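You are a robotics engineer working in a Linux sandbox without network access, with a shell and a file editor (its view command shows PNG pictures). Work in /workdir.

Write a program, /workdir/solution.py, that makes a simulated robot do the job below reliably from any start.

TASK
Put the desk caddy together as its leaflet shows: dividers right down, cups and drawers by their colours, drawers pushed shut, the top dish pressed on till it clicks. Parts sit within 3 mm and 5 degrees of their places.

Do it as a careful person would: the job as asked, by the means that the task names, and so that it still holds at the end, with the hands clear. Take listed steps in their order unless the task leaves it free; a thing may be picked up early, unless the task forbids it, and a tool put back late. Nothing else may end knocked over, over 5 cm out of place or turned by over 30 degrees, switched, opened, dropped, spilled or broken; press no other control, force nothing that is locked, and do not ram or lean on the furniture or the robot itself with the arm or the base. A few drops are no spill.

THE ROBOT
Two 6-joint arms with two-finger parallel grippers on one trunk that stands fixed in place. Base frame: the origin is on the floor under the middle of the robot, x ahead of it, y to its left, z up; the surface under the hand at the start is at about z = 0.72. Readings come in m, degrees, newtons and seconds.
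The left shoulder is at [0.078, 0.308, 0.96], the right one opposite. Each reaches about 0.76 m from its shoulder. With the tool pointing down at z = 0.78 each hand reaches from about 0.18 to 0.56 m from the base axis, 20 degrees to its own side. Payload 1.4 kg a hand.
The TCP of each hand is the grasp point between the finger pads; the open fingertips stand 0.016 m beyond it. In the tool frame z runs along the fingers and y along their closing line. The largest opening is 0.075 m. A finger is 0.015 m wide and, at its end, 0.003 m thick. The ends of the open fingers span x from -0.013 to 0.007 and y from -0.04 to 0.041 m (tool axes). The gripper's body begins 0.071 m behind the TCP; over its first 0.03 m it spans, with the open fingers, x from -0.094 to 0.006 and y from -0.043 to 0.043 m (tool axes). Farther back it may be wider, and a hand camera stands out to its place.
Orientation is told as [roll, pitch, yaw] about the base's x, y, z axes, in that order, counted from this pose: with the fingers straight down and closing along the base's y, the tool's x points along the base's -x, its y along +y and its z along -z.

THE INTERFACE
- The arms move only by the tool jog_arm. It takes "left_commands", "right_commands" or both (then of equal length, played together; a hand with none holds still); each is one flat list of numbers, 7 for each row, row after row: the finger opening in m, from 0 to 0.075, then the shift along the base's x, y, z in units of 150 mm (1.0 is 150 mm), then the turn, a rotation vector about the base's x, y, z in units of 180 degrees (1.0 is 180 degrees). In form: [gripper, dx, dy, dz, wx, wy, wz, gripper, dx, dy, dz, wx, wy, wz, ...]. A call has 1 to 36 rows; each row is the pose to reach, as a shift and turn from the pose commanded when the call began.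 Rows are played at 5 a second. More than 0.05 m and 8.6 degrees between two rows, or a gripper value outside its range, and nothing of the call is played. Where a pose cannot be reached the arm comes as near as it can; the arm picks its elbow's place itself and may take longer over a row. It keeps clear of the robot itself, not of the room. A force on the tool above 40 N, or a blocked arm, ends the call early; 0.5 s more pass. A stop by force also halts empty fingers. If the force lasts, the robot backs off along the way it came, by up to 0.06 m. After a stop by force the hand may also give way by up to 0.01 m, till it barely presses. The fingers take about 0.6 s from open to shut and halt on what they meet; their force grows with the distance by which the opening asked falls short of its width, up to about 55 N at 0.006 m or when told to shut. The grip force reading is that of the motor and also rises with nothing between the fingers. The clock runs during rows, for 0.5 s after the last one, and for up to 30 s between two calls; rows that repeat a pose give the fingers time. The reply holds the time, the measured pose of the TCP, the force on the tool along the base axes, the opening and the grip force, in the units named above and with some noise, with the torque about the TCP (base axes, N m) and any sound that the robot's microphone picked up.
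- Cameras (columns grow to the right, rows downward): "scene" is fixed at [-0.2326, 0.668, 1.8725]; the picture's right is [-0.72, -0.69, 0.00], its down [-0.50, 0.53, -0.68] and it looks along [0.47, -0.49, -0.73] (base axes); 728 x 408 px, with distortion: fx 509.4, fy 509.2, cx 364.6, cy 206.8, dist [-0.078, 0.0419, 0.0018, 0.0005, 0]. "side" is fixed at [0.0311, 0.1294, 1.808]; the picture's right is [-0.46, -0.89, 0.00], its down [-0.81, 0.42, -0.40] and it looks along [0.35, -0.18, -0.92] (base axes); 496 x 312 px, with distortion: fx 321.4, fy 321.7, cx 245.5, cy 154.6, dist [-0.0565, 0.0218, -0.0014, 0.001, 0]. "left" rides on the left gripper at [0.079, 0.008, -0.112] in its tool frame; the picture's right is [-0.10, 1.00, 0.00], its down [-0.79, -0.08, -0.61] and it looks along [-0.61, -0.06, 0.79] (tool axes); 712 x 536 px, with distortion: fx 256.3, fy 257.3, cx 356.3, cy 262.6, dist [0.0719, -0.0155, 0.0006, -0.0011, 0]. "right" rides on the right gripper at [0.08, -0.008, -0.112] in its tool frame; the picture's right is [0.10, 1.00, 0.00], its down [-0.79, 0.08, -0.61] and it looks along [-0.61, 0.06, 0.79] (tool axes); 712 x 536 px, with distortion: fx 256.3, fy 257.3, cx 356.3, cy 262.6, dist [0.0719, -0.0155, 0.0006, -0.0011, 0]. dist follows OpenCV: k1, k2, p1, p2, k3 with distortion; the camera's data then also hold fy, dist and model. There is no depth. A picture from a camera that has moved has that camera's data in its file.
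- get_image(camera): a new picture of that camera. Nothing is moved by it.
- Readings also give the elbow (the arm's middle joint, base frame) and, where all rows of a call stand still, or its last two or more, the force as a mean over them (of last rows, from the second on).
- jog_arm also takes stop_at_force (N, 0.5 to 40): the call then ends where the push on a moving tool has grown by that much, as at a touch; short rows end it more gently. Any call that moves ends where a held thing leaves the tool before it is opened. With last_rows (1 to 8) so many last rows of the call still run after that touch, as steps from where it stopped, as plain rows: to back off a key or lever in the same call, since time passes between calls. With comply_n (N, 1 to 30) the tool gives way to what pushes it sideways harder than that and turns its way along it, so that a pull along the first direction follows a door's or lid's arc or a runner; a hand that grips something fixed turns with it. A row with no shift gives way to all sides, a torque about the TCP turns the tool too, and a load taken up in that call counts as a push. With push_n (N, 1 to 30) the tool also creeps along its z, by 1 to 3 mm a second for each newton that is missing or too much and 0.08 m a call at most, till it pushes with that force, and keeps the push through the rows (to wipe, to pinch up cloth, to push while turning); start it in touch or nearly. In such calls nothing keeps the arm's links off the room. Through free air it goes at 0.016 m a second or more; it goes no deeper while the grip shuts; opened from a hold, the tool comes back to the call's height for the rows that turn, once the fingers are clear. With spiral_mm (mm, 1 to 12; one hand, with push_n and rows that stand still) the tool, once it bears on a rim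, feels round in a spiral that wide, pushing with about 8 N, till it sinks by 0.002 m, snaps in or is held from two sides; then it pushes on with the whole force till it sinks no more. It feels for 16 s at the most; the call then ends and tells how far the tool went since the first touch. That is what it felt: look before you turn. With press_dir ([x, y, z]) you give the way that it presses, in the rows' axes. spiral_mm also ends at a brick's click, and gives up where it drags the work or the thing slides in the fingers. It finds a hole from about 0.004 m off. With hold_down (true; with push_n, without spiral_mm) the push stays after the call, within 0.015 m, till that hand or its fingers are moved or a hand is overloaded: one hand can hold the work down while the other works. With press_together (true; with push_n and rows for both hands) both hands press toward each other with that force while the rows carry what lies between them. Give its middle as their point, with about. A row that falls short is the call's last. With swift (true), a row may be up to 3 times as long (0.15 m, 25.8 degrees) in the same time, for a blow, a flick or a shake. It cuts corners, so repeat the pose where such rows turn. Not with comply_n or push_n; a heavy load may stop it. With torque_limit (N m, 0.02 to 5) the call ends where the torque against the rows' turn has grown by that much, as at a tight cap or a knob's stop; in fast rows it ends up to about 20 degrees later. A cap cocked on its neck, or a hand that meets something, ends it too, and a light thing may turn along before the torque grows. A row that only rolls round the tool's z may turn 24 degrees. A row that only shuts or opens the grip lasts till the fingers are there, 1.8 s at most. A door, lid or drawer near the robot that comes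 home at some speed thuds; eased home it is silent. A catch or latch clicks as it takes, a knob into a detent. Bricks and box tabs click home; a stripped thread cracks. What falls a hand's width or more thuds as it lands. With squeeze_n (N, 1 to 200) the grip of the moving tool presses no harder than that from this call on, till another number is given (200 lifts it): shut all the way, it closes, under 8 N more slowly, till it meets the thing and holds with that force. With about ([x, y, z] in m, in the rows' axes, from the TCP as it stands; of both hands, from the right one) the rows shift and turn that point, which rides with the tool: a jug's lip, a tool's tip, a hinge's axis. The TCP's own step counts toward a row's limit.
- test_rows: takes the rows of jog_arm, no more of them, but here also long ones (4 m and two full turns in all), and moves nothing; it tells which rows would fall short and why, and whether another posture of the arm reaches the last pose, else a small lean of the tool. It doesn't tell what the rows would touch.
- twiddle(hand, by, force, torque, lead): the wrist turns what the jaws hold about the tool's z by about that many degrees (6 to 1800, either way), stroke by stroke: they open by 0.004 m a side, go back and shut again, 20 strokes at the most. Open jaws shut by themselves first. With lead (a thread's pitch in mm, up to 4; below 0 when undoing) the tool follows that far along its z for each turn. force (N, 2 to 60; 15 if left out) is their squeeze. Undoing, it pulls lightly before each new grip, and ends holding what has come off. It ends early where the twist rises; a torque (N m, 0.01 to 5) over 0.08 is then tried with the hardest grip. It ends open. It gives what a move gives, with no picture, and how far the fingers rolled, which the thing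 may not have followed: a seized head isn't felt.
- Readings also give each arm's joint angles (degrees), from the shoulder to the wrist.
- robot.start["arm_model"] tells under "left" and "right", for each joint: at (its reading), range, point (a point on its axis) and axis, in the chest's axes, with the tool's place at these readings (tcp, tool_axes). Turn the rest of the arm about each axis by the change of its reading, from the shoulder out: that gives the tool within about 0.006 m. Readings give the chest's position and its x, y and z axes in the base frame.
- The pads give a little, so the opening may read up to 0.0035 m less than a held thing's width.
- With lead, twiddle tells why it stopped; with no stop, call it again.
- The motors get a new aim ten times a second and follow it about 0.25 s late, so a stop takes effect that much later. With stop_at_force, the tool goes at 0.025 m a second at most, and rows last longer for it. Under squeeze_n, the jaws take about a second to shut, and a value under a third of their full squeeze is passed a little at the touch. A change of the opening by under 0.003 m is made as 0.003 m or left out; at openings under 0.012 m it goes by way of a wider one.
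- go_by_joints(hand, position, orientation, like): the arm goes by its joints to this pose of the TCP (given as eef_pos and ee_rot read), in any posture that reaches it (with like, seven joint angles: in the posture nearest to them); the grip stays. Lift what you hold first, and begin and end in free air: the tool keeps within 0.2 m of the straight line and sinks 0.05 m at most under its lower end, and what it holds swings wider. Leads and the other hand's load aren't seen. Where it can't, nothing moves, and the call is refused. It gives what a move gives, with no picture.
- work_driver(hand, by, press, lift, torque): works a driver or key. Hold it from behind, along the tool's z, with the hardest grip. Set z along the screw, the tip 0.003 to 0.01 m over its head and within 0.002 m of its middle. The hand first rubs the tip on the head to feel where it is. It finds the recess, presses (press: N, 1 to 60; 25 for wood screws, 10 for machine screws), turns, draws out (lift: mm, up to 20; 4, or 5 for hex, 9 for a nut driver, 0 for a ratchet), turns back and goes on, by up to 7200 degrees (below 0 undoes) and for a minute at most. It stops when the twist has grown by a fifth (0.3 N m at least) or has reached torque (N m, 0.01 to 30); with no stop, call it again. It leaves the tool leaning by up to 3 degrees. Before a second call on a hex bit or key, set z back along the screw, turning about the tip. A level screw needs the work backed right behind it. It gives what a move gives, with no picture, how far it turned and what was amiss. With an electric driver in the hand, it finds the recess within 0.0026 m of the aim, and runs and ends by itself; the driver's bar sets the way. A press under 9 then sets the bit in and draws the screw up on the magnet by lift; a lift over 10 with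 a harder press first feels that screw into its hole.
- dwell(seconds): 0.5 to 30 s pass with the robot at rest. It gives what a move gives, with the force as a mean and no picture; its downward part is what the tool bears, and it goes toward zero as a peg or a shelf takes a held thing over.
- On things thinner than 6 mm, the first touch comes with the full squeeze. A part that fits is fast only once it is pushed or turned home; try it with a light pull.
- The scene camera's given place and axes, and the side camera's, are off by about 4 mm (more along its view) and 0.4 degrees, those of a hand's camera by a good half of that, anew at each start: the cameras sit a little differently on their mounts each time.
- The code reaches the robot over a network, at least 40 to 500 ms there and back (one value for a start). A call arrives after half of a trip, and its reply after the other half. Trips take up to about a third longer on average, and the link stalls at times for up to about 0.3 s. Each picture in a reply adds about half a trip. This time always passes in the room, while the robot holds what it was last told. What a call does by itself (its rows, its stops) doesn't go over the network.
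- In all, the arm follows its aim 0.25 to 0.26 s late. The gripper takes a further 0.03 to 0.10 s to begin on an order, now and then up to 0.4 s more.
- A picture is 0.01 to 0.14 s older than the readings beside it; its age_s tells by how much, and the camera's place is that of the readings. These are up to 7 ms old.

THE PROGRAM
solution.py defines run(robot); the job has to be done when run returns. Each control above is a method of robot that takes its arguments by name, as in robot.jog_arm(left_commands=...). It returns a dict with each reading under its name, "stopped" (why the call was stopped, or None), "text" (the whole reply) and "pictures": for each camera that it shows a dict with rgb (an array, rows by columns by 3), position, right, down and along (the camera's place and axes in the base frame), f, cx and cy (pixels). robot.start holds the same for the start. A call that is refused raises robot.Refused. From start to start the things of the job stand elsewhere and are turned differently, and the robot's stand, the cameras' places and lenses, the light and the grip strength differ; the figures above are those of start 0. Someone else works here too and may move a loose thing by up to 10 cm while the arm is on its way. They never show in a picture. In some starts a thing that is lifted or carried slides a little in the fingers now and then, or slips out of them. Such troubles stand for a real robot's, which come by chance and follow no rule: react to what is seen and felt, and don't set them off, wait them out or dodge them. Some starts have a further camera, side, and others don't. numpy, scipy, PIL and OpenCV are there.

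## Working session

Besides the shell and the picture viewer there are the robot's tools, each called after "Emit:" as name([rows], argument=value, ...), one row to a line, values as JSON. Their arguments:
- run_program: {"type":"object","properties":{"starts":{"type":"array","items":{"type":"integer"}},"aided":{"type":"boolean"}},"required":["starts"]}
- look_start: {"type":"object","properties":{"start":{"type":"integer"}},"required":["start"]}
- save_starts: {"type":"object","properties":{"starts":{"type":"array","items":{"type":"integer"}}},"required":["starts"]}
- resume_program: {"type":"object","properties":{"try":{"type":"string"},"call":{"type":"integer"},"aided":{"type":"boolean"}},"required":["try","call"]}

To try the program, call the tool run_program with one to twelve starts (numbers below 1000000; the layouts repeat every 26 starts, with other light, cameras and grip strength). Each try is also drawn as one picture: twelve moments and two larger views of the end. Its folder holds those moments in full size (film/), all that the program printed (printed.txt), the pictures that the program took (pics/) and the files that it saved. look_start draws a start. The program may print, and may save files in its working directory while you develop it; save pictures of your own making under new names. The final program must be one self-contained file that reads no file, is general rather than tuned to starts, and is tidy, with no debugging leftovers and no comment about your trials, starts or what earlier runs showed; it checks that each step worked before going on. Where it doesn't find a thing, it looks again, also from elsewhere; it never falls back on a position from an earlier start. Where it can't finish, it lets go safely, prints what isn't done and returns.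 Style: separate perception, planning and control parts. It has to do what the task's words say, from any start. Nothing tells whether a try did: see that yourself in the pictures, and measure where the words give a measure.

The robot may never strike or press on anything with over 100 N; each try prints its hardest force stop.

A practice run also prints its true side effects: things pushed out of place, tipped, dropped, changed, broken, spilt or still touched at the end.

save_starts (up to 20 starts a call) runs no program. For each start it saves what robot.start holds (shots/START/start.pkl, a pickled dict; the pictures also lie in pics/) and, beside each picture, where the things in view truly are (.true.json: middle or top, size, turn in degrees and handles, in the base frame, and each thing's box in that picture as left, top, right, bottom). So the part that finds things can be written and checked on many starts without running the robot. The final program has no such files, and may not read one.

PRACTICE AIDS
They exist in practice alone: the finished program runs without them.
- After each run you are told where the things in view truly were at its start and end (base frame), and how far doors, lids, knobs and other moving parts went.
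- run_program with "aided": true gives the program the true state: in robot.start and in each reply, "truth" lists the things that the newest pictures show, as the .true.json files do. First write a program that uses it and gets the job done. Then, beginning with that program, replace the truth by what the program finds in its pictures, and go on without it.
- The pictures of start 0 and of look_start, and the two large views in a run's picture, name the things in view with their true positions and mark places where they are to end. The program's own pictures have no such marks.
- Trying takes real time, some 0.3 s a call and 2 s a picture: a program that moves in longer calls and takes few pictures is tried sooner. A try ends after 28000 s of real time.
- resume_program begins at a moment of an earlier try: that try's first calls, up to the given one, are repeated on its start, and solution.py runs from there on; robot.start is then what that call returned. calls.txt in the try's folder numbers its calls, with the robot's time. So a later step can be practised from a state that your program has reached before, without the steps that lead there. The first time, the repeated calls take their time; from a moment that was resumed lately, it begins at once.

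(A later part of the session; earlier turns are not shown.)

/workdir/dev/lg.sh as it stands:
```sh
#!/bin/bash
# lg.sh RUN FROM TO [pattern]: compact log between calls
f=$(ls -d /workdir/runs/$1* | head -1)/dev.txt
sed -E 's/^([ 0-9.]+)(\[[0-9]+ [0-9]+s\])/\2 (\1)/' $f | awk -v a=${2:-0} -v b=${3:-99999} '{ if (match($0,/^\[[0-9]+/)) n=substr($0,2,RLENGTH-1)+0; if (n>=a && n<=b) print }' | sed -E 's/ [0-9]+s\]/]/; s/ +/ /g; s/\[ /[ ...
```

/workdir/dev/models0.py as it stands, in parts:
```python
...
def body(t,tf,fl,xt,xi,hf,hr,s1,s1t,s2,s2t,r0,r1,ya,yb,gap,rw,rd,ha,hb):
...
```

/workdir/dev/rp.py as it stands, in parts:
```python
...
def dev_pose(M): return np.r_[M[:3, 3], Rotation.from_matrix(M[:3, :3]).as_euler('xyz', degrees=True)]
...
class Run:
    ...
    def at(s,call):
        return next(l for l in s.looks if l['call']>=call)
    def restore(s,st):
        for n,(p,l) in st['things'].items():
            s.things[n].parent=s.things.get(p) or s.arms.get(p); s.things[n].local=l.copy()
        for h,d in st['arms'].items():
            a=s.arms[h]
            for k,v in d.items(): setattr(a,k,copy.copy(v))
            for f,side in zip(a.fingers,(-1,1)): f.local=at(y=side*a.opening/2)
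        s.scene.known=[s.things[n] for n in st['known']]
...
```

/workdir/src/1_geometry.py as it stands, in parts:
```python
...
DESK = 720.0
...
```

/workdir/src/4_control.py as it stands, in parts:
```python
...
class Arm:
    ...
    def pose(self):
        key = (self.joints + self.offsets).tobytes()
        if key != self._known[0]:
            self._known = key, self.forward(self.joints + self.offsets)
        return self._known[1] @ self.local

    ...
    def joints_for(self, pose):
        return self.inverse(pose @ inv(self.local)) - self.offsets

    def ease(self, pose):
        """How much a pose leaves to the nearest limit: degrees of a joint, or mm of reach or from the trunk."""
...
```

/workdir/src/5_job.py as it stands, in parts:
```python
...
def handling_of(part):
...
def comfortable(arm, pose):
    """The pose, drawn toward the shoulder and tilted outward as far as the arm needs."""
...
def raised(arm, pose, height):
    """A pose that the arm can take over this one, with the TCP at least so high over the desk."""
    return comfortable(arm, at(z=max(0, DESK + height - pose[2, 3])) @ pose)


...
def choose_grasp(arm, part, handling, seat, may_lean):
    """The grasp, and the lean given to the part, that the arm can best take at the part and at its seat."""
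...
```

Emit:
run_program(starts=[26,27,28,29,30,31,32,33,34,35,36,37], aided=true)

```text
start 26: the program ran to its end; ended at 890 s after 539 calls; force stops 0; side effects: none; picture: runs/023_start26/film.png
truly, at the start (base frame, m): caddy body middle [0.562, -0.061, 0.77], turned -96.0 degrees; low long divider middle [0.542, -0.314, 0.751], turned -91.0 degrees; tall long divider middle [0.592, -0.315, 0.759], turned -91.0 degrees; sloped cross divider middle [0.451, -0.278, 0.762], turned -91.0 degrees; sloped cross divider middle [0.45, -0.348, 0.762], turned -91.0 degrees; blue pen cup middle [0.341, -0.266, 0.773], turned -91.0 degrees; pink clip cup middle [0.339, -0.356, 0.761], turned -91.0 degrees; red caddy drawer middle [0.364, 0.278, 0.737], turned -93.0 degrees; yellow caddy drawer middle [0.36, 0.192, 0.737], turned -93.0 degrees; green caddy drawer middle [0.519, 0.27, 0.737], turned -93.0 degrees; caddy top dish middle [0.518, 0.184, 0.735], turned -93.0 degrees; caddy dividers tray middle [0.462, -0.313, 0.729], turned -91.0 degrees; caddy drawers tray middle [0.438, 0.231, 0.725], turned -93.0 degrees; packet of large gloves middle [0.611, 0.442, 0.723], its own corners [[0.498, 0.349, 0.721], [0.613, 0.355, 0.72], [0.613, 0.53, 0.72], [0.499, 0.534, 0.726]], 75% lying open
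truly, at the end (base frame, m): caddy body middle [0.519, -0.047, 0.77], turned -89.0 degrees; low long divider middle [0.501, -0.076, 0.751], turned -89.0 degrees; tall long divider middle [0.539, -0.075, 0.759], turned -89.0 degrees; sloped cross divider middle [0.519, -0.046, 0.762], turned -89.0 degrees; sloped cross divider middle [0.52, -0.105, 0.762], turned -89.0 degrees; blue pen cup middle [0.557, -0.076, 0.773], turned -89.0 degrees; pink clip cup middle [0.481, -0.077, 0.761], turned -89.0 degrees; red caddy drawer middle [0.509, 0.043, 0.737], turned -88.0 degrees; yellow caddy drawer middle [0.51, 0.043, 0.767], turned -89.0 degrees; green caddy drawer middle [0.511, 0.043, 0.797], turned -88.0 degrees; caddy top dish middle [0.518, 0.043, 0.825], turned -89.0 degrees; caddy dividers tray middle [0.461, -0.311, 0.729], turned -91.0 degrees; caddy drawers tray middle [0.438, 0.231, 0.725], turned -93.0 degrees; packet of large gloves middle [0.611, 0.442, 0.723], its own corners [[0.498, 0.349, 0.721], [0.613, 0.355, 0.72], [0.613, 0.53, 0.72], [0.499, 0.534, 0.726]], 75% lying open; loose stack of plastic gloves middle [0.584, -0.548, 0.723], its own corners [[0.527, -0.481, 0.722], [0.524, -0.614, 0.723], [0.664, -0.604, 0.723], [0.644, -0.473, 0.722]], 100% lying open
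truly, parts that move: upper organiser drawer slides from 0 (shut) to 145 (open) mm: 0 at the start, 0 to 0 on the way, 0 at the end; lower organiser drawer slides from 0 (shut) to 145 (open) mm: 0 at the start, 0 to 0 on the way, 0 at the end
Not done: nothing

start 27: the program ran to its end; ended at 777 s after 485 calls; force stops 0; side effects: none; picture: runs/023_start27/film.png
truly, at the start (base frame, m): caddy body middle [0.514, -0.027, 0.77], turned -94.0 degrees; low long divider middle [0.573, -0.285, 0.751], turned -77.0 degrees; tall long divider middle [0.622, -0.274, 0.759], turned -77.0 degrees; sloped cross divider middle [0.475, -0.272, 0.762], turned -77.0 degrees; sloped cross divider middle [0.491, -0.34, 0.762], turned -77.0 degrees; blue pen cup middle [0.366, -0.286, 0.773], turned -77.0 degrees; pink clip cup middle [0.386, -0.374, 0.761], turned -77.0 degrees; red caddy drawer middle [0.384, 0.287, 0.737], turned -90.0 degrees; yellow caddy drawer middle [0.384, 0.201, 0.737], turned -90.0 degrees; green caddy drawer middle [0.539, 0.287, 0.737], turned -90.0 degrees; caddy top dish middle [0.542, 0.201, 0.735], turned -90.0 degrees; caddy drawers tray middle [0.46, 0.244, 0.725], turned -90.0 degrees; caddy dividers tray middle [0.495, -0.303, 0.729], turned -77.0 degrees; packet of large gloves middle [0.611, 0.442, 0.723], its own corners [[0.498, 0.349, 0.721], [0.613, 0.355, 0.72], [0.613, 0.53, 0.72], [0.499, 0.534, 0.726]], 75% lying open; loose stack of plastic gloves middle [0.584, -0.548, 0.723], its own corners [[0.527, -0.481, 0.722], [0.524, -0.614, 0.723], [0.664, -0.604, 0.723], [0.644, -0.473, 0.722]], 100% lying open
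truly, at the end (base frame, m): caddy body middle [0.515, -0.028, 0.77], turned -94.0 degrees; low long divider middle [0.494, -0.056, 0.751], turned -94.0 degrees; tall long divider middle [0.532, -0.058, 0.759], turned -94.0 degrees; sloped cross divider middle [0.515, -0.028, 0.762], turned -93.0 degrees; sloped cross divider middle [0.511, -0.086, 0.762], turned -94.0 degrees; blue pen cup middle [0.55, -0.059, 0.773], turned -94.0 degrees; pink clip cup middle [0.473, -0.054, 0.761], turned -94.0 degrees; red caddy drawer middle [0.513, 0.062, 0.737], turned -93.0 degrees; yellow caddy drawer middle [0.512, 0.062, 0.767], turned -93.0 degrees; green caddy drawer middle [0.513, 0.062, 0.797], turned -93.0 degrees; caddy top dish middle [0.521, 0.061, 0.825], turned -94.0 degrees; caddy drawers tray middle [0.46, 0.244, 0.725], turned -90.0 degrees; caddy dividers tray middle [0.484, -0.303, 0.729], turned -77.0 degrees; packet of large gloves middle [0.611, 0.442, 0.723], its own corners [[0.498, 0.349, 0.721], [0.613, 0.355, 0.72], [0.613, 0.53, 0.72], [0.499, 0.534, 0.726]], 75% lying open; loose stack of plastic gloves middle [0.584, -0.548, 0.723], its own corners [[0.527, -0.481, 0.722], [0.524, -0.614, 0.723], [0.664, -0.604, 0.723], [0.644, -0.473, 0.722]], 100% lying open
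truly, parts that move: upper organiser drawer slides from 0 (shut) to 145 (open) mm: 0 at the start, 0 to 0 on the way, 0 at the end; lower organiser drawer slides from 0 (shut) to 145 (open) mm: 0 at the start, 0 to 0 on the way, 0 at the end
Not done: nothing

start 28: the program ran to its end; ended at 841 s after 522 calls; force stops 0; side effects: none; picture: runs/023_start28/film.png
truly, at the start (base frame, m): caddy body middle [0.502, -0.039, 0.77], turned -95.0 degrees; low long divider middle [0.557, -0.303, 0.751], turned -79.0 degrees; tall long divider middle [0.606, -0.294, 0.759], turned -79.0 degrees; sloped cross divider middle [0.46, -0.286, 0.762], turned -79.0 degrees; sloped cross divider middle [0.473, -0.355, 0.762], turned -79.0 degrees; blue pen cup middle [0.35, -0.297, 0.773], turned -79.0 degrees; pink clip cup middle [0.367, -0.385, 0.761], turned -79.0 degrees; red caddy drawer middle [0.414, 0.263, 0.737], turned -85.0 degrees; yellow caddy drawer middle [0.421, 0.177, 0.737], turned -85.0 degrees; green caddy drawer middle [0.568, 0.276, 0.737], turned -85.0 degrees; caddy top dish middle [0.578, 0.19, 0.735], turned -85.0 degrees; caddy drawers tray middle [0.493, 0.226, 0.725], turned -85.0 degrees; caddy dividers tray middle [0.478, -0.318, 0.729], turned -79.0 degrees
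truly, at the end (base frame, m): caddy body middle [0.498, -0.04, 0.77], turned -92.0 degrees; low long divider middle [0.478, -0.068, 0.751], turned -92.0 degrees; tall long divider middle [0.516, -0.069, 0.759], turned -92.0 degrees; sloped cross divider middle [0.498, -0.039, 0.762], turned -92.0 degrees; sloped cross divider middle [0.496, -0.098, 0.762], turned -92.0 degrees; blue pen cup middle [0.534, -0.071, 0.773], turned -92.0 degrees; pink clip cup middle [0.459, -0.067, 0.761], turned -92.0 degrees; red caddy drawer middle [0.495, 0.05, 0.737], turned -92.0 degrees; yellow caddy drawer middle [0.495, 0.05, 0.767], turned -92.0 degrees; green caddy drawer middle [0.495, 0.05, 0.797], turned -92.0 degrees; caddy top dish middle [0.502, 0.05, 0.825], turned -92.0 degrees; caddy dividers tray middle [0.465, -0.319, 0.729], turned -79.0 degrees; caddy drawers tray middle [0.493, 0.226, 0.725], turned -85.0 degrees; packet of large gloves middle [0.611, 0.442, 0.723], its own corners [[0.498, 0.349, 0.721], [0.613, 0.355, 0.72], [0.613, 0.53, 0.72], [0.499, 0.534, 0.726]], 75% lying open; loose stack of plastic gloves middle [0.584, -0.548, 0.723], its own corners [[0.527, -0.481, 0.722], [0.524, -0.614, 0.723], [0.664, -0.604, 0.723], [0.644, -0.473, 0.722]], 100% lying open
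truly, parts that move: upper organiser drawer slides from 0 (shut) to 145 (open) mm: 0 at the start, 0 to 0 on the way, 0 at the end; lower organiser drawer slides from 0 (shut) to 145 (open) mm: 0 at the start, 0 to 0 on the way, 0 at the end
Not done: nothing

start 29: the program ran to its end; ended at 957 s after 550 calls; force stops 0; side effects: none; picture: runs/023_start29/film.png
truly, at the start (base frame, m): caddy body middle [0.526, -0.026, 0.77], turned -86.0 degrees; low long divider middle [0.564, -0.295, 0.751], turned -96.0 degrees; tall long divider middle [0.614, -0.3, 0.759], turned -96.0 degrees; sloped cross divider middle [0.476, -0.25, 0.762], turned -96.0 degrees; sloped cross divider middle [0.469, -0.32, 0.762], turned -96.0 degrees; blue pen cup middle [0.368, -0.229, 0.773], turned -96.0 degrees; pink clip cup middle [0.358, -0.319, 0.761], turned -96.0 degrees; red caddy drawer middle [0.374, 0.269, 0.737], turned -92.0 degrees; yellow caddy drawer middle [0.371, 0.183, 0.737], turned -92.0 degrees; green caddy drawer middle [0.529, 0.262, 0.737], turned -92.0 degrees; caddy top dish middle [0.528, 0.176, 0.735], turned -92.0 degrees; caddy drawers tray middle [0.448, 0.223, 0.725], turned -92.0 degrees; caddy dividers tray middle [0.484, -0.286, 0.729], turned -96.0 degrees; packet of large gloves middle [0.611, 0.442, 0.723], its own corners [[0.498, 0.349, 0.721], [0.613, 0.355, 0.72], [0.613, 0.53, 0.72], [0.499, 0.534, 0.726]], 75% lying open; loose stack of plastic gloves middle [0.584, -0.548, 0.723], its own corners [[0.527, -0.481, 0.722], [0.524, -0.614, 0.723], [0.664, -0.604, 0.723], [0.644, -0.473, 0.722]], 100% lying open
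truly, at the end (base frame, m): caddy body middle [0.527, -0.027, 0.77], turned -85.0 degrees; low long divider middle [0.511, -0.057, 0.751], turned -85.0 degrees; tall long divider middle [0.548, -0.054, 0.759], turned -85.0 degrees; sloped cross divider middle [0.527, -0.026, 0.762], turned -85.0 degrees; sloped cross divider middle [0.532, -0.085, 0.762], turned -85.0 degrees; blue pen cup middle [0.567, -0.051, 0.773], turned -85.0 degrees; pink clip cup middle [0.491, -0.058, 0.761], turned -85.0 degrees; red caddy drawer middle [0.512, 0.062, 0.737], turned -84.0 degrees; yellow caddy drawer middle [0.511, 0.062, 0.767], turned -85.0 degrees; green caddy drawer middle [0.51, 0.062, 0.797], turned -84.0 degrees; caddy top dish middle [0.521, 0.064, 0.828], turned -85.0 degrees; caddy drawers tray middle [0.448, 0.223, 0.725], turned -92.0 degrees; caddy dividers tray middle [0.484, -0.286, 0.729], turned -96.0 degrees; packet of large gloves middle [0.611, 0.442, 0.723], its own corners [[0.498, 0.349, 0.721], [0.613, 0.355, 0.72], [0.613, 0.53, 0.72], [0.499, 0.534, 0.726]], 75% lying open; loose stack of plastic gloves middle [0.584, -0.548, 0.723], its own corners [[0.527, -0.481, 0.722], [0.524, -0.614, 0.723], [0.664, -0.604, 0.723], [0.644, -0.473, 0.722]], 100% lying open
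truly, parts that move: upper organiser drawer slides from 0 (shut) to 145 (open) mm: 0 at the start, 0 to 0 on the way, 0 at the end; lower organiser drawer slides from 0 (shut) to 145 (open) mm: 0 at the start, 0 to 0 on the way, 0 at the end
Setback: the red drawer is not right home.
Setback: the dish did not click.
Setback: the dish did not click.
Setback: the dish did not click.
Setback: the dish did not click.
Not done: top dish

start 30: the program ran to its end; ended at 881 s after 564 calls; force stops 0; side effects: none; picture: runs/023_start30/film.png
truly, at the start (base frame, m): caddy body middle [0.558, -0.029, 0.77], turned -82.0 degrees; low long divider middle [0.565, -0.286, 0.751], turned -83.0 degrees; tall long divider middle [0.615, -0.28, 0.759], turned -83.0 degrees; sloped cross divider middle [0.47, -0.262, 0.762], turned -83.0 degrees; sloped cross divider middle [0.478, -0.332, 0.762], turned -83.0 degrees; blue pen cup middle [0.36, -0.265, 0.773], turned -83.0 degrees; pink clip cup middle [0.37, -0.355, 0.761], turned -83.0 degrees; red caddy drawer middle [0.418, 0.281, 0.737], turned -94.0 degrees; yellow caddy drawer middle [0.412, 0.195, 0.737], turned -94.0 degrees; green caddy drawer middle [0.573, 0.269, 0.737], turned -94.0 degrees; caddy top dish middle [0.569, 0.183, 0.735], turned -94.0 degrees; caddy dividers tray middle [0.486, -0.295, 0.729], turned -83.0 degrees; caddy drawers tray middle [0.491, 0.232, 0.725], turned -94.0 degrees; loose stack of plastic gloves middle [0.584, -0.548, 0.723], its own corners [[0.527, -0.481, 0.722], [0.524, -0.614, 0.723], [0.664, -0.604, 0.723], [0.644, -0.473, 0.722]], 100% lying open
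truly, at the end (base frame, m): caddy body middle [0.536, -0.024, 0.77], turned -89.0 degrees; low long divider middle [0.518, -0.053, 0.751], turned -89.0 degrees; tall long divider middle [0.556, -0.053, 0.759], turned -89.0 degrees; sloped cross divider middle [0.536, -0.023, 0.762], turned -89.0 degrees; sloped cross divider middle [0.538, -0.082, 0.762], turned -90.0 degrees; blue pen cup middle [0.576, -0.054, 0.773], turned -89.0 degrees; pink clip cup middle [0.5, -0.054, 0.761], turned -89.0 degrees; red caddy drawer middle [0.527, 0.066, 0.737], turned -89.0 degrees; yellow caddy drawer middle [0.528, 0.065, 0.767], turned -89.0 degrees; green caddy drawer middle [0.528, 0.065, 0.797], turned -89.0 degrees; caddy top dish middle [0.535, 0.066, 0.825], turned -89.0 degrees; caddy dividers tray middle [0.485, -0.297, 0.729], turned -83.0 degrees; caddy drawers tray middle [0.491, 0.232, 0.725], turned -94.0 degrees; packet of large gloves middle [0.611, 0.442, 0.723], its own corners [[0.498, 0.349, 0.721], [0.613, 0.355, 0.72], [0.613, 0.53, 0.72], [0.499, 0.534, 0.726]], 75% lying open; loose stack of plastic gloves middle [0.584, -0.548, 0.723], its own corners [[0.527, -0.481, 0.722], [0.524, -0.614, 0.723], [0.664, -0.604, 0.723], [0.644, -0.473, 0.722]], 100% lying open
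truly, parts that move: upper organiser drawer slides from 0 (shut) to 145 (open) mm: 0 at the start, 0 to 0 on the way, 0 at the end; lower organiser drawer slides from 0 (shut) to 145 (open) mm: 0 at the start, 0 to 0 on the way, 0 at the end
Setback: the red drawer is not right home.
Setback: the red drawer is not right home.
Not done: nothing

start 31: the program ran to its end; ended at 967 s after 545 calls; force stops 0; side effects: none; picture: runs/023_start31/film.png
truly, at the start (base frame, m): caddy body middle [0.513, -0.043, 0.77], turned -96.0 degrees; low long divider middle [0.584, -0.296, 0.751], turned -87.0 degrees; tall long divider middle [0.634, -0.293, 0.759], turned -87.0 degrees; sloped cross divider middle [0.49, -0.267, 0.762], turned -87.0 degrees; sloped cross divider middle [0.494, -0.336, 0.762], turned -87.0 degrees; blue pen cup middle [0.38, -0.263, 0.773], turned -87.0 degrees; pink clip cup middle [0.385, -0.353, 0.761], turned -87.0 degrees; red caddy drawer middle [0.394, 0.261, 0.737], turned -92.0 degrees; yellow caddy drawer middle [0.392, 0.175, 0.737], turned -92.0 degrees; green caddy drawer middle [0.549, 0.256, 0.737], turned -92.0 degrees; caddy top dish middle [0.55, 0.17, 0.735], turned -92.0 degrees; caddy drawers tray middle [0.469, 0.215, 0.725], turned -92.0 degrees; caddy dividers tray middle [0.504, -0.301, 0.729], turned -87.0 degrees; loose stack of plastic gloves middle [0.584, -0.548, 0.723], its own corners [[0.527, -0.481, 0.722], [0.524, -0.614, 0.723], [0.664, -0.604, 0.723], [0.644, -0.473, 0.722]], 100% lying open
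truly, at the end (base frame, m): caddy body middle [0.515, -0.043, 0.77], turned -91.0 degrees; low long divider middle [0.495, -0.072, 0.751], turned -91.0 degrees; tall long divider middle [0.533, -0.072, 0.759], turned -91.0 degrees; sloped cross divider middle [0.514, -0.042, 0.762], turned -90.0 degrees; sloped cross divider middle [0.514, -0.102, 0.762], turned -91.0 degrees; blue pen cup middle [0.552, -0.074, 0.773], turned -91.0 degrees; pink clip cup middle [0.475, -0.073, 0.761], turned -91.0 degrees; red caddy drawer middle [0.507, 0.047, 0.737], turned -91.0 degrees; yellow caddy drawer middle [0.508, 0.047, 0.767], turned -91.0 degrees; green caddy drawer middle [0.509, 0.046, 0.797], turned -91.0 degrees; caddy top dish middle [0.516, 0.047, 0.825], turned -91.0 degrees; caddy drawers tray middle [0.469, 0.215, 0.725], turned -92.0 degrees; caddy dividers tray middle [0.5, -0.298, 0.729], turned -86.0 degrees; packet of large gloves middle [0.611, 0.442, 0.723], its own corners [[0.498, 0.349, 0.721], [0.613, 0.355, 0.72], [0.613, 0.53, 0.72], [0.499, 0.534, 0.726]], 75% lying open; loose stack of plastic gloves middle [0.584, -0.548, 0.723], its own corners [[0.527, -0.481, 0.722], [0.524, -0.614, 0.723], [0.664, -0.604, 0.723], [0.644, -0.473, 0.722]], 100% lying open
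truly, parts that move: upper organiser drawer slides from 0 (shut) to 145 (open) mm: 0 at the start, 0 to 0 on the way, 0 at the end; lower organiser drawer slides from 0 (shut) to 145 (open) mm: 0 at the start, 0 to 0 on the way, 0 at the end
Setback: the top dish is not right home.
Setback: the top dish is not right home.
Not done: nothing

start 32: the program ran to its end; ended at 778 s after 413 calls; force stops 0; side effects: caddy yellow is still touched; picture: runs/023_start32/film.png
truly, at the start (base frame, m): caddy body middle [0.463, -0.095, 0.77], turned -124.0 degrees; low long divider middle [0.564, -0.363, 0.751], turned -87.0 degrees; tall long divider middle [0.614, -0.361, 0.759], turned -87.0 degrees; sloped cross divider middle [0.47, -0.333, 0.762], turned -87.0 degrees; sloped cross divider middle [0.474, -0.403, 0.762], turned -87.0 degrees; blue pen cup middle [0.36, -0.329, 0.773], turned -87.0 degrees; pink clip cup middle [0.365, -0.418, 0.761], turned -87.0 degrees; red caddy drawer middle [0.406, 0.218, 0.737], turned -85.0 degrees; yellow caddy drawer middle [0.413, 0.132, 0.737], turned -85.0 degrees; green caddy drawer middle [0.561, 0.231, 0.737], turned -85.0 degrees; caddy top dish middle [0.571, 0.146, 0.735], turned -85.0 degrees; caddy dividers tray middle [0.484, -0.367, 0.729], turned -87.0 degrees; caddy drawers tray middle [0.486, 0.182, 0.725], turned -85.0 degrees; packet of large gloves middle [0.611, 0.392, 0.723], its own corners [[0.498, 0.299, 0.721], [0.613, 0.305, 0.72], [0.613, 0.48, 0.72], [0.499, 0.484, 0.726]], 75% lying open; loose stack of plastic gloves middle [0.584, -0.598, 0.723], its own corners [[0.527, -0.531, 0.722], [0.524, -0.664, 0.723], [0.664, -0.654, 0.723], [0.644, -0.523, 0.722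]], 100% lying open
truly, at the end (base frame, m): caddy body middle [0.492, -0.107, 0.77], turned -95.0 degrees; low long divider middle [0.471, -0.134, 0.751], turned -95.0 degrees; tall long divider middle [0.508, -0.136, 0.759], turned -95.0 degrees; sloped cross divider middle [0.492, -0.106, 0.762], turned -94.0 degrees; sloped cross divider middle [0.487, -0.165, 0.762], turned -95.0 degrees; blue pen cup middle [0.528, -0.139, 0.773], turned -95.0 degrees; pink clip cup middle [0.451, -0.132, 0.761], turned -95.0 degrees; red caddy drawer middle [0.49, -0.016, 0.737], turned -95.0 degrees; yellow caddy drawer middle [0.382, 0.289, 0.947], turned -92.0 degrees; green caddy drawer middle [0.561, 0.231, 0.737], turned -85.0 degrees; caddy top dish middle [0.571, 0.146, 0.735], turned -85.0 degrees; caddy dividers tray middle [0.472, -0.364, 0.729], turned -86.0 degrees; caddy drawers tray middle [0.486, 0.182, 0.725], turned -85.0 degrees; packet of large gloves middle [0.611, 0.392, 0.723], its own corners [[0.498, 0.299, 0.721], [0.613, 0.305, 0.72], [0.613, 0.48, 0.72], [0.499, 0.484, 0.726]], 75% lying open
truly, parts that move: upper organiser drawer slides from 0 (shut) to 145 (open) mm: 0 at the start, 0 to 0 on the way, 0 at the end; lower organiser drawer slides from 0 (shut) to 145 (open) mm: 0 at the start, 0 to 0 on the way, 0 at the end
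Setback: the left arm stopped: out of reach.
Setback: the left arm stopped: out of reach.
Setback: the left arm stopped: out of reach.
Setback: the left arm stopped: out of reach.
Setback: the left arm stopped: out of reach.
Setback: the left arm stopped: out of reach.
Setback: the left arm cannot reach a pose.
Not done: yellow drawer, green drawer, top dish

start 33: the program ran to its end; ended at 957 s after 600 calls; force stops 0; side effects: none; picture: runs/023_start33/film.png
truly, at the start (base frame, m): caddy body middle [0.51, 0.021, 0.77], turned -93.0 degrees; low long divider middle [0.599, -0.241, 0.751], turned -81.0 degrees; tall long divider middle [0.648, -0.233, 0.759], turned -81.0 degrees; sloped cross divider middle [0.502, -0.221, 0.762], turned -81.0 degrees; sloped cross divider middle [0.513, -0.29, 0.762], turned -81.0 degrees; blue pen cup middle [0.392, -0.229, 0.773], turned -81.0 degrees; pink clip cup middle [0.406, -0.318, 0.761], turned -81.0 degrees; red caddy drawer middle [0.455, 0.323, 0.737], turned -95.0 degrees; yellow caddy drawer middle [0.448, 0.238, 0.737], turned -95.0 degrees; green caddy drawer middle [0.609, 0.31, 0.737], turned -95.0 degrees; caddy top dish middle [0.605, 0.224, 0.735], turned -95.0 degrees; caddy drawers tray middle [0.527, 0.274, 0.725], turned -95.0 degrees
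truly, at the end (base frame, m): caddy body middle [0.517, 0.019, 0.77], turned -96.0 degrees; low long divider middle [0.495, -0.008, 0.751], turned -95.0 degrees; tall long divider middle [0.533, -0.011, 0.759], turned -96.0 degrees; sloped cross divider middle [0.517, 0.02, 0.762], turned -96.0 degrees; sloped cross divider middle [0.511, -0.039, 0.762], turned -95.0 degrees; blue pen cup middle [0.551, -0.014, 0.773], turned -96.0 degrees; pink clip cup middle [0.476, -0.007, 0.761], turned -95.0 degrees; red caddy drawer middle [0.519, 0.11, 0.737], turned -95.0 degrees; yellow caddy drawer middle [0.519, 0.109, 0.767], turned -95.0 degrees; green caddy drawer middle [0.519, 0.109, 0.797], turned -95.0 degrees; caddy top dish middle [0.526, 0.109, 0.825], turned -96.0 degrees; caddy dividers tray middle [0.494, -0.249, 0.729], turned -79.0 degrees; caddy drawers tray middle [0.527, 0.274, 0.725], turned -95.0 degrees; loose stack of plastic gloves middle [0.634, -0.498, 0.723], its own corners [[0.577, -0.431, 0.722], [0.574, -0.564, 0.723], [0.714, -0.554, 0.723], [0.694, -0.423, 0.722]], 100% lying open; packet of large gloves middle [0.661, 0.492, 0.723], its own corners [[0.548, 0.399, 0.721], [0.663, 0.405, 0.72], [0.663, 0.58, 0.72], [0.549, 0.584, 0.726]], 75% lying open
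truly, parts that move: upper organiser drawer slides from 0 (shut) to 145 (open) mm: 0 at the start, 0 to 0 on the way, 0 at the end; lower organiser drawer slides from 0 (shut) to 145 (open) mm: 0 at the start, 0 to 0 on the way, 0 at the end
Setback: the fingers missed the tall long divider.
Setback: the top dish is not right home.
Not done: nothing

start 34: the program ran to its end; ended at 810 s after 510 calls; force stops 0; side effects: none; picture: runs/023_start34/film.png
truly, at the start (base frame, m): caddy body middle [0.535, -0.032, 0.77], turned -92.0 degrees; low long divider middle [0.579, -0.293, 0.751], turned -76.0 degrees; tall long divider middle [0.628, -0.281, 0.759], turned -76.0 degrees; sloped cross divider middle [0.482, -0.281, 0.762], turned -76.0 degrees; sloped cross divider middle [0.498, -0.349, 0.762], turned -76.0 degrees; blue pen cup middle [0.372, -0.297, 0.773], turned -76.0 degrees; pink clip cup middle [0.393, -0.384, 0.761], turned -76.0 degrees; red caddy drawer middle [0.424, 0.267, 0.737], turned -89.0 degrees; yellow caddy drawer middle [0.425, 0.181, 0.737], turned -89.0 degrees; green caddy drawer middle [0.579, 0.269, 0.737], turned -89.0 degrees; caddy top dish middle [0.583, 0.184, 0.735], turned -89.0 degrees; caddy drawers tray middle [0.501, 0.225, 0.725], turned -89.0 degrees; caddy dividers tray middle [0.501, -0.312, 0.729], turned -76.0 degrees
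truly, at the end (base frame, m): caddy body middle [0.523, -0.034, 0.77], turned -90.0 degrees; low long divider middle [0.504, -0.063, 0.751], turned -90.0 degrees; tall long divider middle [0.542, -0.063, 0.759], turned -90.0 degrees; sloped cross divider middle [0.522, -0.033, 0.762], turned -90.0 degrees; sloped cross divider middle [0.523, -0.092, 0.762], turned -90.0 degrees; blue pen cup middle [0.56, -0.064, 0.773], turned -90.0 degrees; pink clip cup middle [0.484, -0.063, 0.761], turned -89.0 degrees; red caddy drawer middle [0.515, 0.056, 0.737], turned -89.0 degrees; yellow caddy drawer middle [0.515, 0.056, 0.767], turned -89.0 degrees; green caddy drawer middle [0.515, 0.056, 0.797], turned -89.0 degrees; caddy top dish middle [0.522, 0.056, 0.825], turned -90.0 degrees; caddy dividers tray middle [0.493, -0.306, 0.729], turned -75.0 degrees; caddy drawers tray middle [0.501, 0.225, 0.725], turned -89.0 degrees; packet of large gloves middle [0.611, 0.442, 0.723], its own corners [[0.498, 0.349, 0.721], [0.613, 0.355, 0.72], [0.613, 0.53, 0.72], [0.499, 0.534, 0.726]], 75% lying open; loose stack of plastic gloves middle [0.584, -0.548, 0.723], its own corners [[0.527, -0.481, 0.722], [0.524, -0.614, 0.723], [0.664, -0.604, 0.723], [0.644, -0.473, 0.722]], 100% lying open
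truly, parts that move: upper organiser drawer slides from 0 (shut) to 145 (open) mm: 0 at the start, 0 to 0 on the way, 0 at the end; lower organiser drawer slides from 0 (shut) to 145 (open) mm: 0 at the start, 0 to 0 on the way, 0 at the end
Not done: nothing

start 35: the program ran to its end; ended at 1077 s after 667 calls; force stops 0; side effects: none; picture: runs/023_start35/film.png
truly, at the start (base frame, m): caddy body middle [0.567, -0.035, 0.77], turned -94.0 degrees; low long divider middle [0.543, -0.334, 0.751], turned -98.0 degrees; tall long divider middle [0.593, -0.341, 0.759], turned -98.0 degrees; sloped cross divider middle [0.457, -0.287, 0.762], turned -98.0 degrees; sloped cross divider middle [0.447, -0.357, 0.762], turned -98.0 degrees; blue pen cup middle [0.349, -0.263, 0.773], turned -98.0 degrees; pink clip cup middle [0.337, -0.352, 0.761], turned -98.0 degrees; red caddy drawer middle [0.442, 0.259, 0.737], turned -87.0 degrees; yellow caddy drawer middle [0.447, 0.173, 0.737], turned -87.0 degrees; green caddy drawer middle [0.596, 0.268, 0.737], turned -87.0 degrees; caddy top dish middle [0.604, 0.182, 0.735], turned -87.0 degrees; caddy dividers tray middle [0.464, -0.324, 0.729], turned -98.0 degrees; caddy drawers tray middle [0.52, 0.221, 0.725], turned -87.0 degrees; packet of large gloves middle [0.611, 0.442, 0.723], its own corners [[0.498, 0.349, 0.721], [0.613, 0.355, 0.72], [0.613, 0.53, 0.72], [0.499, 0.534, 0.726]], 75% lying open; loose stack of plastic gloves middle [0.584, -0.548, 0.723], its own corners [[0.527, -0.481, 0.722], [0.524, -0.614, 0.723], [0.664, -0.604, 0.723], [0.644, -0.473, 0.722]], 100% lying open
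truly, at the end (base frame, m): caddy body middle [0.516, -0.03, 0.77], turned -89.0 degrees; low long divider middle [0.497, -0.059, 0.751], turned -89.0 degrees; tall long divider middle [0.535, -0.058, 0.759], turned -89.0 degrees; sloped cross divider middle [0.516, -0.029, 0.762], turned -88.0 degrees; sloped cross divider middle [0.517, -0.088, 0.762], turned -89.0 degrees; blue pen cup middle [0.554, -0.058, 0.773], turned -89.0 degrees; pink clip cup middle [0.476, -0.06, 0.761], turned -89.0 degrees; red caddy drawer middle [0.506, 0.06, 0.737], turned -89.0 degrees; yellow caddy drawer middle [0.506, 0.06, 0.767], turned -89.0 degrees; green caddy drawer middle [0.507, 0.06, 0.797], turned -89.0 degrees; caddy top dish middle [0.514, 0.06, 0.825], turned -89.0 degrees; caddy dividers tray middle [0.46, -0.318, 0.729], turned -97.0 degrees; caddy drawers tray middle [0.52, 0.221, 0.725], turned -87.0 degrees; packet of large gloves middle [0.611, 0.442, 0.723], its own corners [[0.498, 0.349, 0.721], [0.613, 0.355, 0.72], [0.613, 0.53, 0.72], [0.499, 0.534, 0.726]], 75% lying open; loose stack of plastic gloves middle [0.584, -0.548, 0.723], its own corners [[0.527, -0.481, 0.722], [0.524, -0.614, 0.723], [0.664, -0.604, 0.723], [0.644, -0.473, 0.722]], 100% lying open
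truly, parts that move: upper organiser drawer slides from 0 (shut) to 145 (open) mm: 0 at the start, 0 to 0 on the way, 0 at the end; lower organiser drawer slides from 0 (shut) to 145 (open) mm: 0 at the start, 0 to 0 on the way, 0 at the end
Setback: the red drawer is not right home.
Setback: the top dish is not where it was.
Setback: the left arm cannot reach a pose.
Not done: nothing

start 36: the program ran to its end; ended at 729 s after 334 calls; force stops 0; side effects: caddy red on the floor; picture: runs/023_start36/film.png
truly, at the start (base frame, m): caddy body middle [0.522, -0.018, 0.77], turned -87.0 degrees; low long divider middle [0.59, -0.277, 0.751], turned -80.0 degrees; tall long divider middle [0.64, -0.268, 0.759], turned -80.0 degrees; sloped cross divider middle [0.494, -0.257, 0.762], turned -80.0 degrees; sloped cross divider middle [0.505, -0.326, 0.762], turned -80.0 degrees; blue pen cup middle [0.384, -0.266, 0.773], turned -80.0 degrees; pink clip cup middle [0.399, -0.354, 0.761], turned -80.0 degrees; red caddy drawer middle [0.39, 0.276, 0.737], turned -92.0 degrees; yellow caddy drawer middle [0.387, 0.19, 0.737], turned -92.0 degrees; green caddy drawer middle [0.545, 0.27, 0.737], turned -92.0 degrees; caddy top dish middle [0.545, 0.184, 0.735], turned -92.0 degrees; caddy dividers tray middle [0.511, -0.29, 0.729], turned -80.0 degrees; caddy drawers tray middle [0.464, 0.23, 0.725], turned -92.0 degrees; packet of large gloves middle [0.611, 0.442, 0.723], its own corners [[0.498, 0.349, 0.721], [0.613, 0.355, 0.72], [0.613, 0.53, 0.72], [0.499, 0.534, 0.726]], 75% lying open; loose stack of plastic gloves middle [0.584, -0.548, 0.723], its own corners [[0.527, -0.481, 0.722], [0.524, -0.614, 0.723], [0.664, -0.604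, 0.723], [0.644, -0.473, 0.722]], 100% lying open
truly, at the end (base frame, m): caddy body middle [0.496, -0.022, 0.77], turned -88.0 degrees; low long divider middle [0.478, -0.051, 0.751], turned -88.0 degrees; tall long divider middle [0.515, -0.049, 0.759], turned -88.0 degrees; sloped cross divider middle [0.496, -0.021, 0.762], turned -88.0 degrees; sloped cross divider middle [0.498, -0.08, 0.762], turned -87.0 degrees; blue pen cup middle [0.535, -0.049, 0.773], turned -88.0 degrees; pink clip cup middle [0.459, -0.053, 0.761], turned -88.0 degrees; red caddy drawer middle [-0.27, 0.354, 0.067], turned 107.0 degrees; yellow caddy drawer middle [0.387, 0.19, 0.737], turned -92.0 degrees; green caddy drawer middle [0.545, 0.27, 0.737], turned -92.0 degrees; caddy top dish middle [0.545, 0.184, 0.735], turned -92.0 degrees; caddy dividers tray middle [0.477, -0.29, 0.729], turned -79.0 degrees; caddy drawers tray middle [0.465, 0.23, 0.725], turned -92.0 degrees; packet of large gloves middle [0.611, 0.442, 0.723], its own corners [[0.498, 0.349, 0.721], [0.613, 0.355, 0.72], [0.613, 0.53, 0.72], [0.499, 0.534, 0.726]], 75% lying open; loose stack of plastic gloves middle [0.584, -0.548, 0.723], its own corners [[0.527, -0.481, 0.722], [0.524, -0.614, 0.723], [0.664, -0.604, 0.723], [0.644, -0.473, 0.722]], 100% lying open
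truly, parts that move: upper organiser drawer slides from 0 (shut) to 145 (open) mm: 0 at the start, 0 to 0 on the way, 0 at the end; lower organiser drawer slides from 0 (shut) to 145 (open) mm: 0 at the start, 0 to 0 on the way, 0 at the end
Setback: the fingers missed the tall long divider.
Setback: the left arm cannot reach a pose.
Setback: the left arm cannot reach a pose.
Setback: the left arm cannot reach a pose.
Setback: the left arm cannot reach a pose.
CRASH  in travel
    arm.go(rise, raised(arm, pose, height), pose, pace=pace)
    ~~~~~~^^^^^^^^^^^^^^^^^^^^^^^^^^^^^^^^^^^^^^^^^^^^^^^^^^
  File "solution.py", line 846, in go
    self._follow(rows + rows[-1:])
    ~~~~~~~~~~~~^^^^^^^^^^^^^^^^^^
  File "solution.py", line 834, in _follow
    self._play(rows)
    ~~~~~~~~~~^^^^^^
  File "solution.py", line 811, in _play
    raise Setback(f"the {self.side} arm stopped: {reply['stopped'] or 'out of reach'}")
<run_path>.Setback: the left arm stopped: stopped in row 7 (left hand): the held thing left the tool; the commanded pose is now the measured one

start 37: the program ran to its end; ended at 865 s after 523 calls; force stops 0; side effects: none; picture: runs/023_start37/film.png
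truly, at the start (base frame, m): caddy body middle [0.564, -0.042, 0.77], turned -62.0 degrees; low long divider middle [0.577, -0.34, 0.751], turned -102.0 degrees; tall long divider middle [0.626, -0.35, 0.759], turned -102.0 degrees; sloped cross divider middle [0.495, -0.287, 0.762], turned -102.0 degrees; sloped cross divider middle [0.48, -0.356, 0.762], turned -102.0 degrees; blue pen cup middle [0.389, -0.255, 0.773], turned -102.0 degrees; pink clip cup middle [0.37, -0.343, 0.761], turned -102.0 degrees; red caddy drawer middle [0.359, 0.284, 0.737], turned -91.0 degrees; yellow caddy drawer middle [0.357, 0.198, 0.737], turned -91.0 degrees; green caddy drawer middle [0.514, 0.281, 0.737], turned -91.0 degrees; caddy top dish middle [0.515, 0.195, 0.735], turned -91.0 degrees; caddy drawers tray middle [0.434, 0.239, 0.725], turned -91.0 degrees; caddy dividers tray middle [0.499, -0.324, 0.729], turned -102.0 degrees; packet of large gloves middle [0.611, 0.442, 0.723], its own corners [[0.498, 0.349, 0.721], [0.613, 0.355, 0.72], [0.613, 0.53, 0.72], [0.499, 0.534, 0.726]], 75% lying open; loose stack of plastic gloves middle [0.584, -0.548, 0.723], its own corners [[0.527, -0.481, 0.722], [0.524, -0.614, 0.723], [0.664, -0.604, 0.723], [0.644, -0.473, 0.722]], 100% lying open
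truly, at the end (base frame, m): caddy body middle [0.507, -0.036, 0.77], turned -86.0 degrees; low long divider middle [0.49, -0.066, 0.751], turned -86.0 degrees; tall long divider middle [0.527, -0.063, 0.759], turned -86.0 degrees; sloped cross divider middle [0.507, -0.035, 0.762], turned -86.0 degrees; sloped cross divider middle [0.511, -0.094, 0.762], turned -86.0 degrees; blue pen cup middle [0.546, -0.063, 0.773], turned -86.0 degrees; pink clip cup middle [0.469, -0.069, 0.761], turned -86.0 degrees; red caddy drawer middle [0.492, 0.053, 0.737], turned -85.0 degrees; yellow caddy drawer middle [0.493, 0.053, 0.767], turned -86.0 degrees; green caddy drawer middle [0.493, 0.053, 0.797], turned -86.0 degrees; caddy top dish middle [0.5, 0.054, 0.825], turned -86.0 degrees; caddy drawers tray middle [0.434, 0.239, 0.725], turned -91.0 degrees; caddy dividers tray middle [0.495, -0.324, 0.729], turned -102.0 degrees; packet of large gloves middle [0.611, 0.442, 0.723], its own corners [[0.498, 0.349, 0.721], [0.613, 0.355, 0.72], [0.613, 0.53, 0.72], [0.499, 0.534, 0.726]], 75% lying open; loose stack of plastic gloves middle [0.584, -0.548, 0.723], its own corners [[0.527, -0.481, 0.722], [0.524, -0.614, 0.723], [0.664, -0.604, 0.723], [0.644, -0.473, 0.722]], 100% lying open
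truly, parts that move: upper organiser drawer slides from 0 (shut) to 145 (open) mm: 0 at the start, 0 to 0 on the way, 0 at the end; lower organiser drawer slides from 0 (shut) to 145 (open) mm: 0 at the start, 0 to 0 on the way, 0 at the end
Setback: the left arm cannot reach a pose.
Not done: nothing
```

```bash
cd /workdir; echo 29; W=170 dev/lg.sh 023_start29 470 560 'top dis|dish|press|REPLY|SETB|bottom|way' | head -42; echo 32;  W=330 dev/lg.sh 023_start32 0 999 'grasp.*(drawer)|REPLY|SETB' | head -12
```

```text
29
[472] look body=0.73/829 top dis=0.59/187 moved [-0.6 -1.3 -0.9 -2.3 0.1 0.3] | [-0.6 -1.3 1.1 -2.3 0.1 0.3] true [-0.2 1.9 3] yaw 0 tilt 3
[474] press 12 [1.3 0.5 0.1 0 0.1 0]
[475] press 20 [3.7 1.1 2.1 -0.3 0.4 0.1]
[476] press 28 [6.6 2.2 5.9 -0.8 1.3 0.3]
[477] press 34 [9.1 2.8 10.6 -1.1 1.8 0.5]
[479] SETBACK the dish did not click
[491] look body=0.73/774 top dis=0.57/222 | [-0.5 -1.3 1.6 -1.8 0.1 0.2] true [-0.2 1.9 3] yaw 0 tilt 3
[495] look body=0.73/828 top dis=0.58/194 moved [-0.4 0.2 -0.9 -0.3 0.5 0.4] | [-1 -1.1 0.7 -2.1 0.6 0.6] true [-0.2 1.9 3] yaw 0 tilt 3
[497] press 12 [1 -0.6 0.5 -0.2 0.3 0]
[498] press 20 [4.2 0.4 3.2 -0.3 0.6 0.1]
[499] press 28 [7.2 1.6 7.2 -0.6 1.1 0.4]
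[500] press 34 [8.9 2.1 10.7 -0.8 1.7 0.5]
[502] SETBACK the dish did not click
[514] look body=0.72/788 top dis=0.59/218 body [-1.1 0.6 0.2] | [-1.4 -1 0.3 -2.2 1.1 0.8] true [-0.2 1.9 3] yaw 0 tilt 3
[518] look body=0.72/833 top dis=0.58/188 | [-1.4 -1.1 0.1 -2.4 1 0.9] true [-0.2 1.9 3] yaw 0 tilt 3
[520] press 12 [2.1 0 0.1 -0.3 0.7 0.3]
[521] press 20 [3.7 0.9 2.2 -0.3 0.6 0.3]
[522] press 28 [7.1 2.9 6.5 -0.6 1.3 0.5]
[523] press 34 [10.1 3 10.5 -1.1 1.8 0.6]
[525] SETBACK the dish did not click
[537] look body=0.72/791 top dis=0.58/186 body [-1 0.7 0.1] | [-1.2 -1.5 0.7 -2.5 0.4 0.6] true [-0.2 1.9 3] yaw 0 tilt 3
[541] look body=0.73/836 top dis=0.58/193 | [-1.1 -1.1 0.6 -2.1 0.7 0.7] true [-0.2 1.9 3] yaw 0 tilt 3
[543] press 12 [0 -0.4 0.6 0.1 -0.2 -0]
[544] press 20 [2.1 0 2.4 0 0.2 0.1]
[545] press 28 [5.2 0.9 6.3 -0.5 0.9 0.2]
[546] press 34 [7.8 2.3 10.9 -0.9 1.5 0.4]
[548] SETBACK the dish did not click
32
[264] grasp red drawer lean 0 tilt 22.0 ease 38.8
[279] REPLY None ["left hand out of reach, approached as far as the arm can: row 1 (row 1: the arm would meet the robot's body; short by 0.007 m and 2.0 degrees)"] [0.1, 0.7, 0.9] 52.4 [324.3 43.5 785.1]
[279] SETBACK the left arm stopped: out of reach
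[291] REPLY None ["left hand out of reach, approached as far as the arm can: row 3 (row 3: the arm would meet the robot's body; short by 0.005 m and 1.0 degrees)"] [0.2, 1.5, 0.0] 52.4 [323.9 36.5 783.9]
[291] SETBACK the left arm stopped: out of reach
[303] REPLY None ["left hand out of reach, approached as far as the arm can: row 1 (row 1: the arm would meet the robot's body; short by 0.009 m and 2.0 degrees)"] [-0.8, 0.6, 0.1] 52.4 [324.2 43.7 785.6]
[303] SETBACK the left arm stopped: out of reach
[378] grasp yellow drawer lean 0 tilt 22.0 ease 50.5
[396] REPLY None ["left hand out of reach, approached as far as the arm can: row 15 (row 15: the arm would meet the robot's body; short by 0.011 m and 2.0 degrees)"] [-1.0, -0.2, 0.4] 52.4 [326.2 49.7 789.5]
[396] SETBACK the left arm stopped: out of reach
[400] REPLY None ["left hand out of reach, approached as far as the arm can: row 1 (row 1: the arm would meet the robot's body; short by 0.007 m and 1.0 degrees)"] [1.8, -1.8, -1.9] 52.4 [324.7 51.8 788.4]
[400] SETBACK the left arm stopped: out of reach
```

```bash
cd /workdir; echo 36; W=190 dev/lg.sh 023_start36 275 340 | grep -v -E '^ |Traceb' | head -30; for s in 35 37; do echo $s; W=170 dev/lg.sh 023_start$s 0 999 | grep -B3 -A3 -E 'SETBACK the left'; done
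```

```text
36
[276] look body=0.65/832 pink cu=0.50/177 | [-0.8 -2.1 60.7 0 0.2 -0.2] true [-0.9 -3.3 60] yaw 0 tilt 1
[282] ( 2.2 1.7 2.1 2.4 1.7 2.3) way [0 0 51] [0.3 -0.6 -1 -0.1 0 -0.1]
[283] way [0 0 39] [0.5 -1.2 -1.6 -0.1 0 -0.1]
[284] way [0 0 27] [0.5 -0.6 -0.8 -0.1 -0.1 -0.1]
[285] way [0 0 15] [1 -1.4 -0.6 -0.2 -0.1 -0.1]
[286] way [0 0 3] [-0.3 -0.9 0.7 -0.1 -0.1 -0]
[287] way [0 0 -2.5] [0.1 -1.2 2.7 -0.2 0.1 -0.1]
[289] look body=0.63/882 pink cu=0.47/115 | [0.4 -2.3 0.2 -1.1 0.1 0.3] true [0.1 -2.3 0] yaw 0 tilt 1
[292] ( 2.5 1.6 1.2 0.7) bottom [0.3 0.6 0.1 0.1 0.1 -0.1]
[296] look body=0.64/873 pink cu=0.48/134 | [0.8 0.6 -0.2 -0.2 0.2 0] true [1.2 0.6 0] yaw 0
[296] SEATED? pink cup 1.0 0.3 true [1.2 0.6 0] yaw 0
[296] body [514.1 -23.6 720 0 0 -88.5] 0.4 [509 -28.6 720 0 0 -90] 0.0
[298] grasp red drawer lean 0 tilt 22.0 ease 38.8
[301] look drawers=0.60/298 red dra=0.76/158
[303] look drawers=0.57/310 red dra=0.77/165
[305] look drawers=0.51/384 red dra=0.75/150
[307] look drawers=0.43/352 red dra=0.74/139
[310] gripped 52.4 [-1.1 -0.1 0.8 0 0 0]
[311] SETBACK the left arm cannot reach a pose
[317] look body=0.70/295
[318] SETBACK the left arm cannot reach a pose
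[324] look body=0.70/295
[325] SETBACK the left arm cannot reach a pose
[331] look body=0.70/295
[332] SETBACK the left arm cannot reach a pose
[334] REPLY stopped in row 7 (left hand): the held thing left the tool; the commanded pose is now the measured one ['heard: thud'] [-1.7, 0.1, -2.0] 37.5 [343.6 307.4 953.8]
<run_path>.Setback: the left arm stopped: stopped in row 7 (left hand): the held thing left the tool; the commanded pose is now the measured one
[334] END cpu 56.4
35
[615] look body=0.73/541
[615] body [519.6 -29.6 720 0 0 -89.2] 1.0 [509 -34.6 720 0 0 -90] 0.0
[617] grasp top dish lean 0 tilt 16.0 ease -51.0
[618] SETBACK the left arm cannot reach a pose
[624] look body=0.71/295
[626] look drawers=0.63/176
[627] seek top dish True [543.7 227.9 724 0 0 -87.4]
37
[426] look drawers=0.67/163 green d=0.69/114
[428] look drawers=0.64/121 green d=0.65/136
[429] gripped 52.2 [0.6 -0.5 0 0 0 0]
[430] SETBACK the left arm cannot reach a pose
[436] look body=0.71/295
[440] look body=0.73/515 green d=0.55/197 moved [1.1 0.3 -1.1 -2.2 -0.5 0.3] | [-4.3 -139.9 1.9 -2.5 -0.7 0.4] true [-4.5 -139.8 1.2] yaw 0 tilt 2
[443] look body=0.74/500 green d=0.54/202 | [-0.6 -135.9 0.1 -0.9 0.5 -0.4] true [-0.2 -136.1 -0.8] yaw 0 tilt 1
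```

```bash
cd /workdir; cat > dev/t37.py <<'E'
exec(open('/workdir/dev/rp.py').read())
r=Run('023_start36'); k=r.kit
l=r.at(307); r.restore(l['after']); a=r.arms['left']; p=r.things['red drawer']; h=handling_of(p)
seat=k.body.pose@k.seats[p.name]; g,_=choose_grasp(a,p,h,seat,True)
front=seat@at(0,-15,41)@h.way[0]@g; rise=at(z=25)@p.pose@g
print(dev_pose(a.pose),dev_pose(front))
for P in (raised(a,rise,front[2,3]-DESK),at(y=rise[1,3]-front[1,3])@front,front):
    c=comfortable(a,P); print(dev_pose(P)[:3],a.ease(P),np.degrees(a.joints_for(P)),(P@a.mount)[:3,3],'->',dev_pose(c)[:3],a.ease(c),np.degrees(a.joints_for(c)))
for l in r.looks:
    if l['call']>=305: print(l['call'],l['truth'].get('red drawer'))
E
python3 dev/t37.py | cut -c1-260
```

```text
[ 377.6   278.8   745.37 -179.95   21.15  177.51] [ 323.92   61.63  791.5  -180.     22.   -178.54]
[380.04 278.62 791.5 ] 40.169147198071784 [-4.74 15.09 44.83 12.48 -0.44  4.73] [261.18 289.91 870.  ] -> [380.04 278.62 791.5 ] 40.169147198071784 [-4.74 15.09 44.83 12.48 -0.44  4.73]
[323.92 278.62 791.5 ] -9.324012116568412 [-6.17  5.09 58.12  9.28  1.79 -0.47] [204.45 280.95 869.86] -> [334.02 281.2  791.5 ] -16.494182986557377 [ -5.37   1.08  71.92 -16.54   1.51   0.28]
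[323.92  61.63 791.5 ] -7.048856444213243 [-45.6   23.15  31.71  24.03  14.9  -38.26] [204.45  63.97 869.86] -> [333.2   85.76 791.5 ] -13.215367744126496 [-41.26  13.87  54.15  -8.21  13.27 -34.15]
305 [{'name': 'red caddy drawer', 'centre': [0.39, 0.276, 0.737], 'size': [0.053, 0.128, 0.026], 'yaw': -92.0, 'tilt': 0, 'foot_top_z': [0.724, 0.75]}]
307 [{'name': 'red caddy drawer', 'centre': [0.39, 0.276, 0.737], 'size': [0.053, 0.128, 0.026], 'yaw': -92.0, 'tilt': 0, 'foot_top_z': [0.724, 0.75]}]
317 [{'name': 'red caddy drawer', 'centre': [0.384, 0.276, 0.861], 'size': [0.053, 0.128, 0.026], 'yaw': -91.0, 'tilt': 1, 'foot_top_z': [0.847, 0.875]}]
324 [{'name': 'red caddy drawer', 'centre': [0.383, 0.277, 0.86], 'size': [0.053, 0.128, 0.026], 'yaw': -91.0, 'tilt': 1, 'foot_top_z': [0.846, 0.875]}]
331 [{'name': 'red caddy drawer', 'centre': [0.383, 0.277, 0.86], 'size': [0.053, 0.128, 0.026], 'yaw': -91.0, 'tilt': 1, 'foot_top_z': [0.846, 0.874]}]
```

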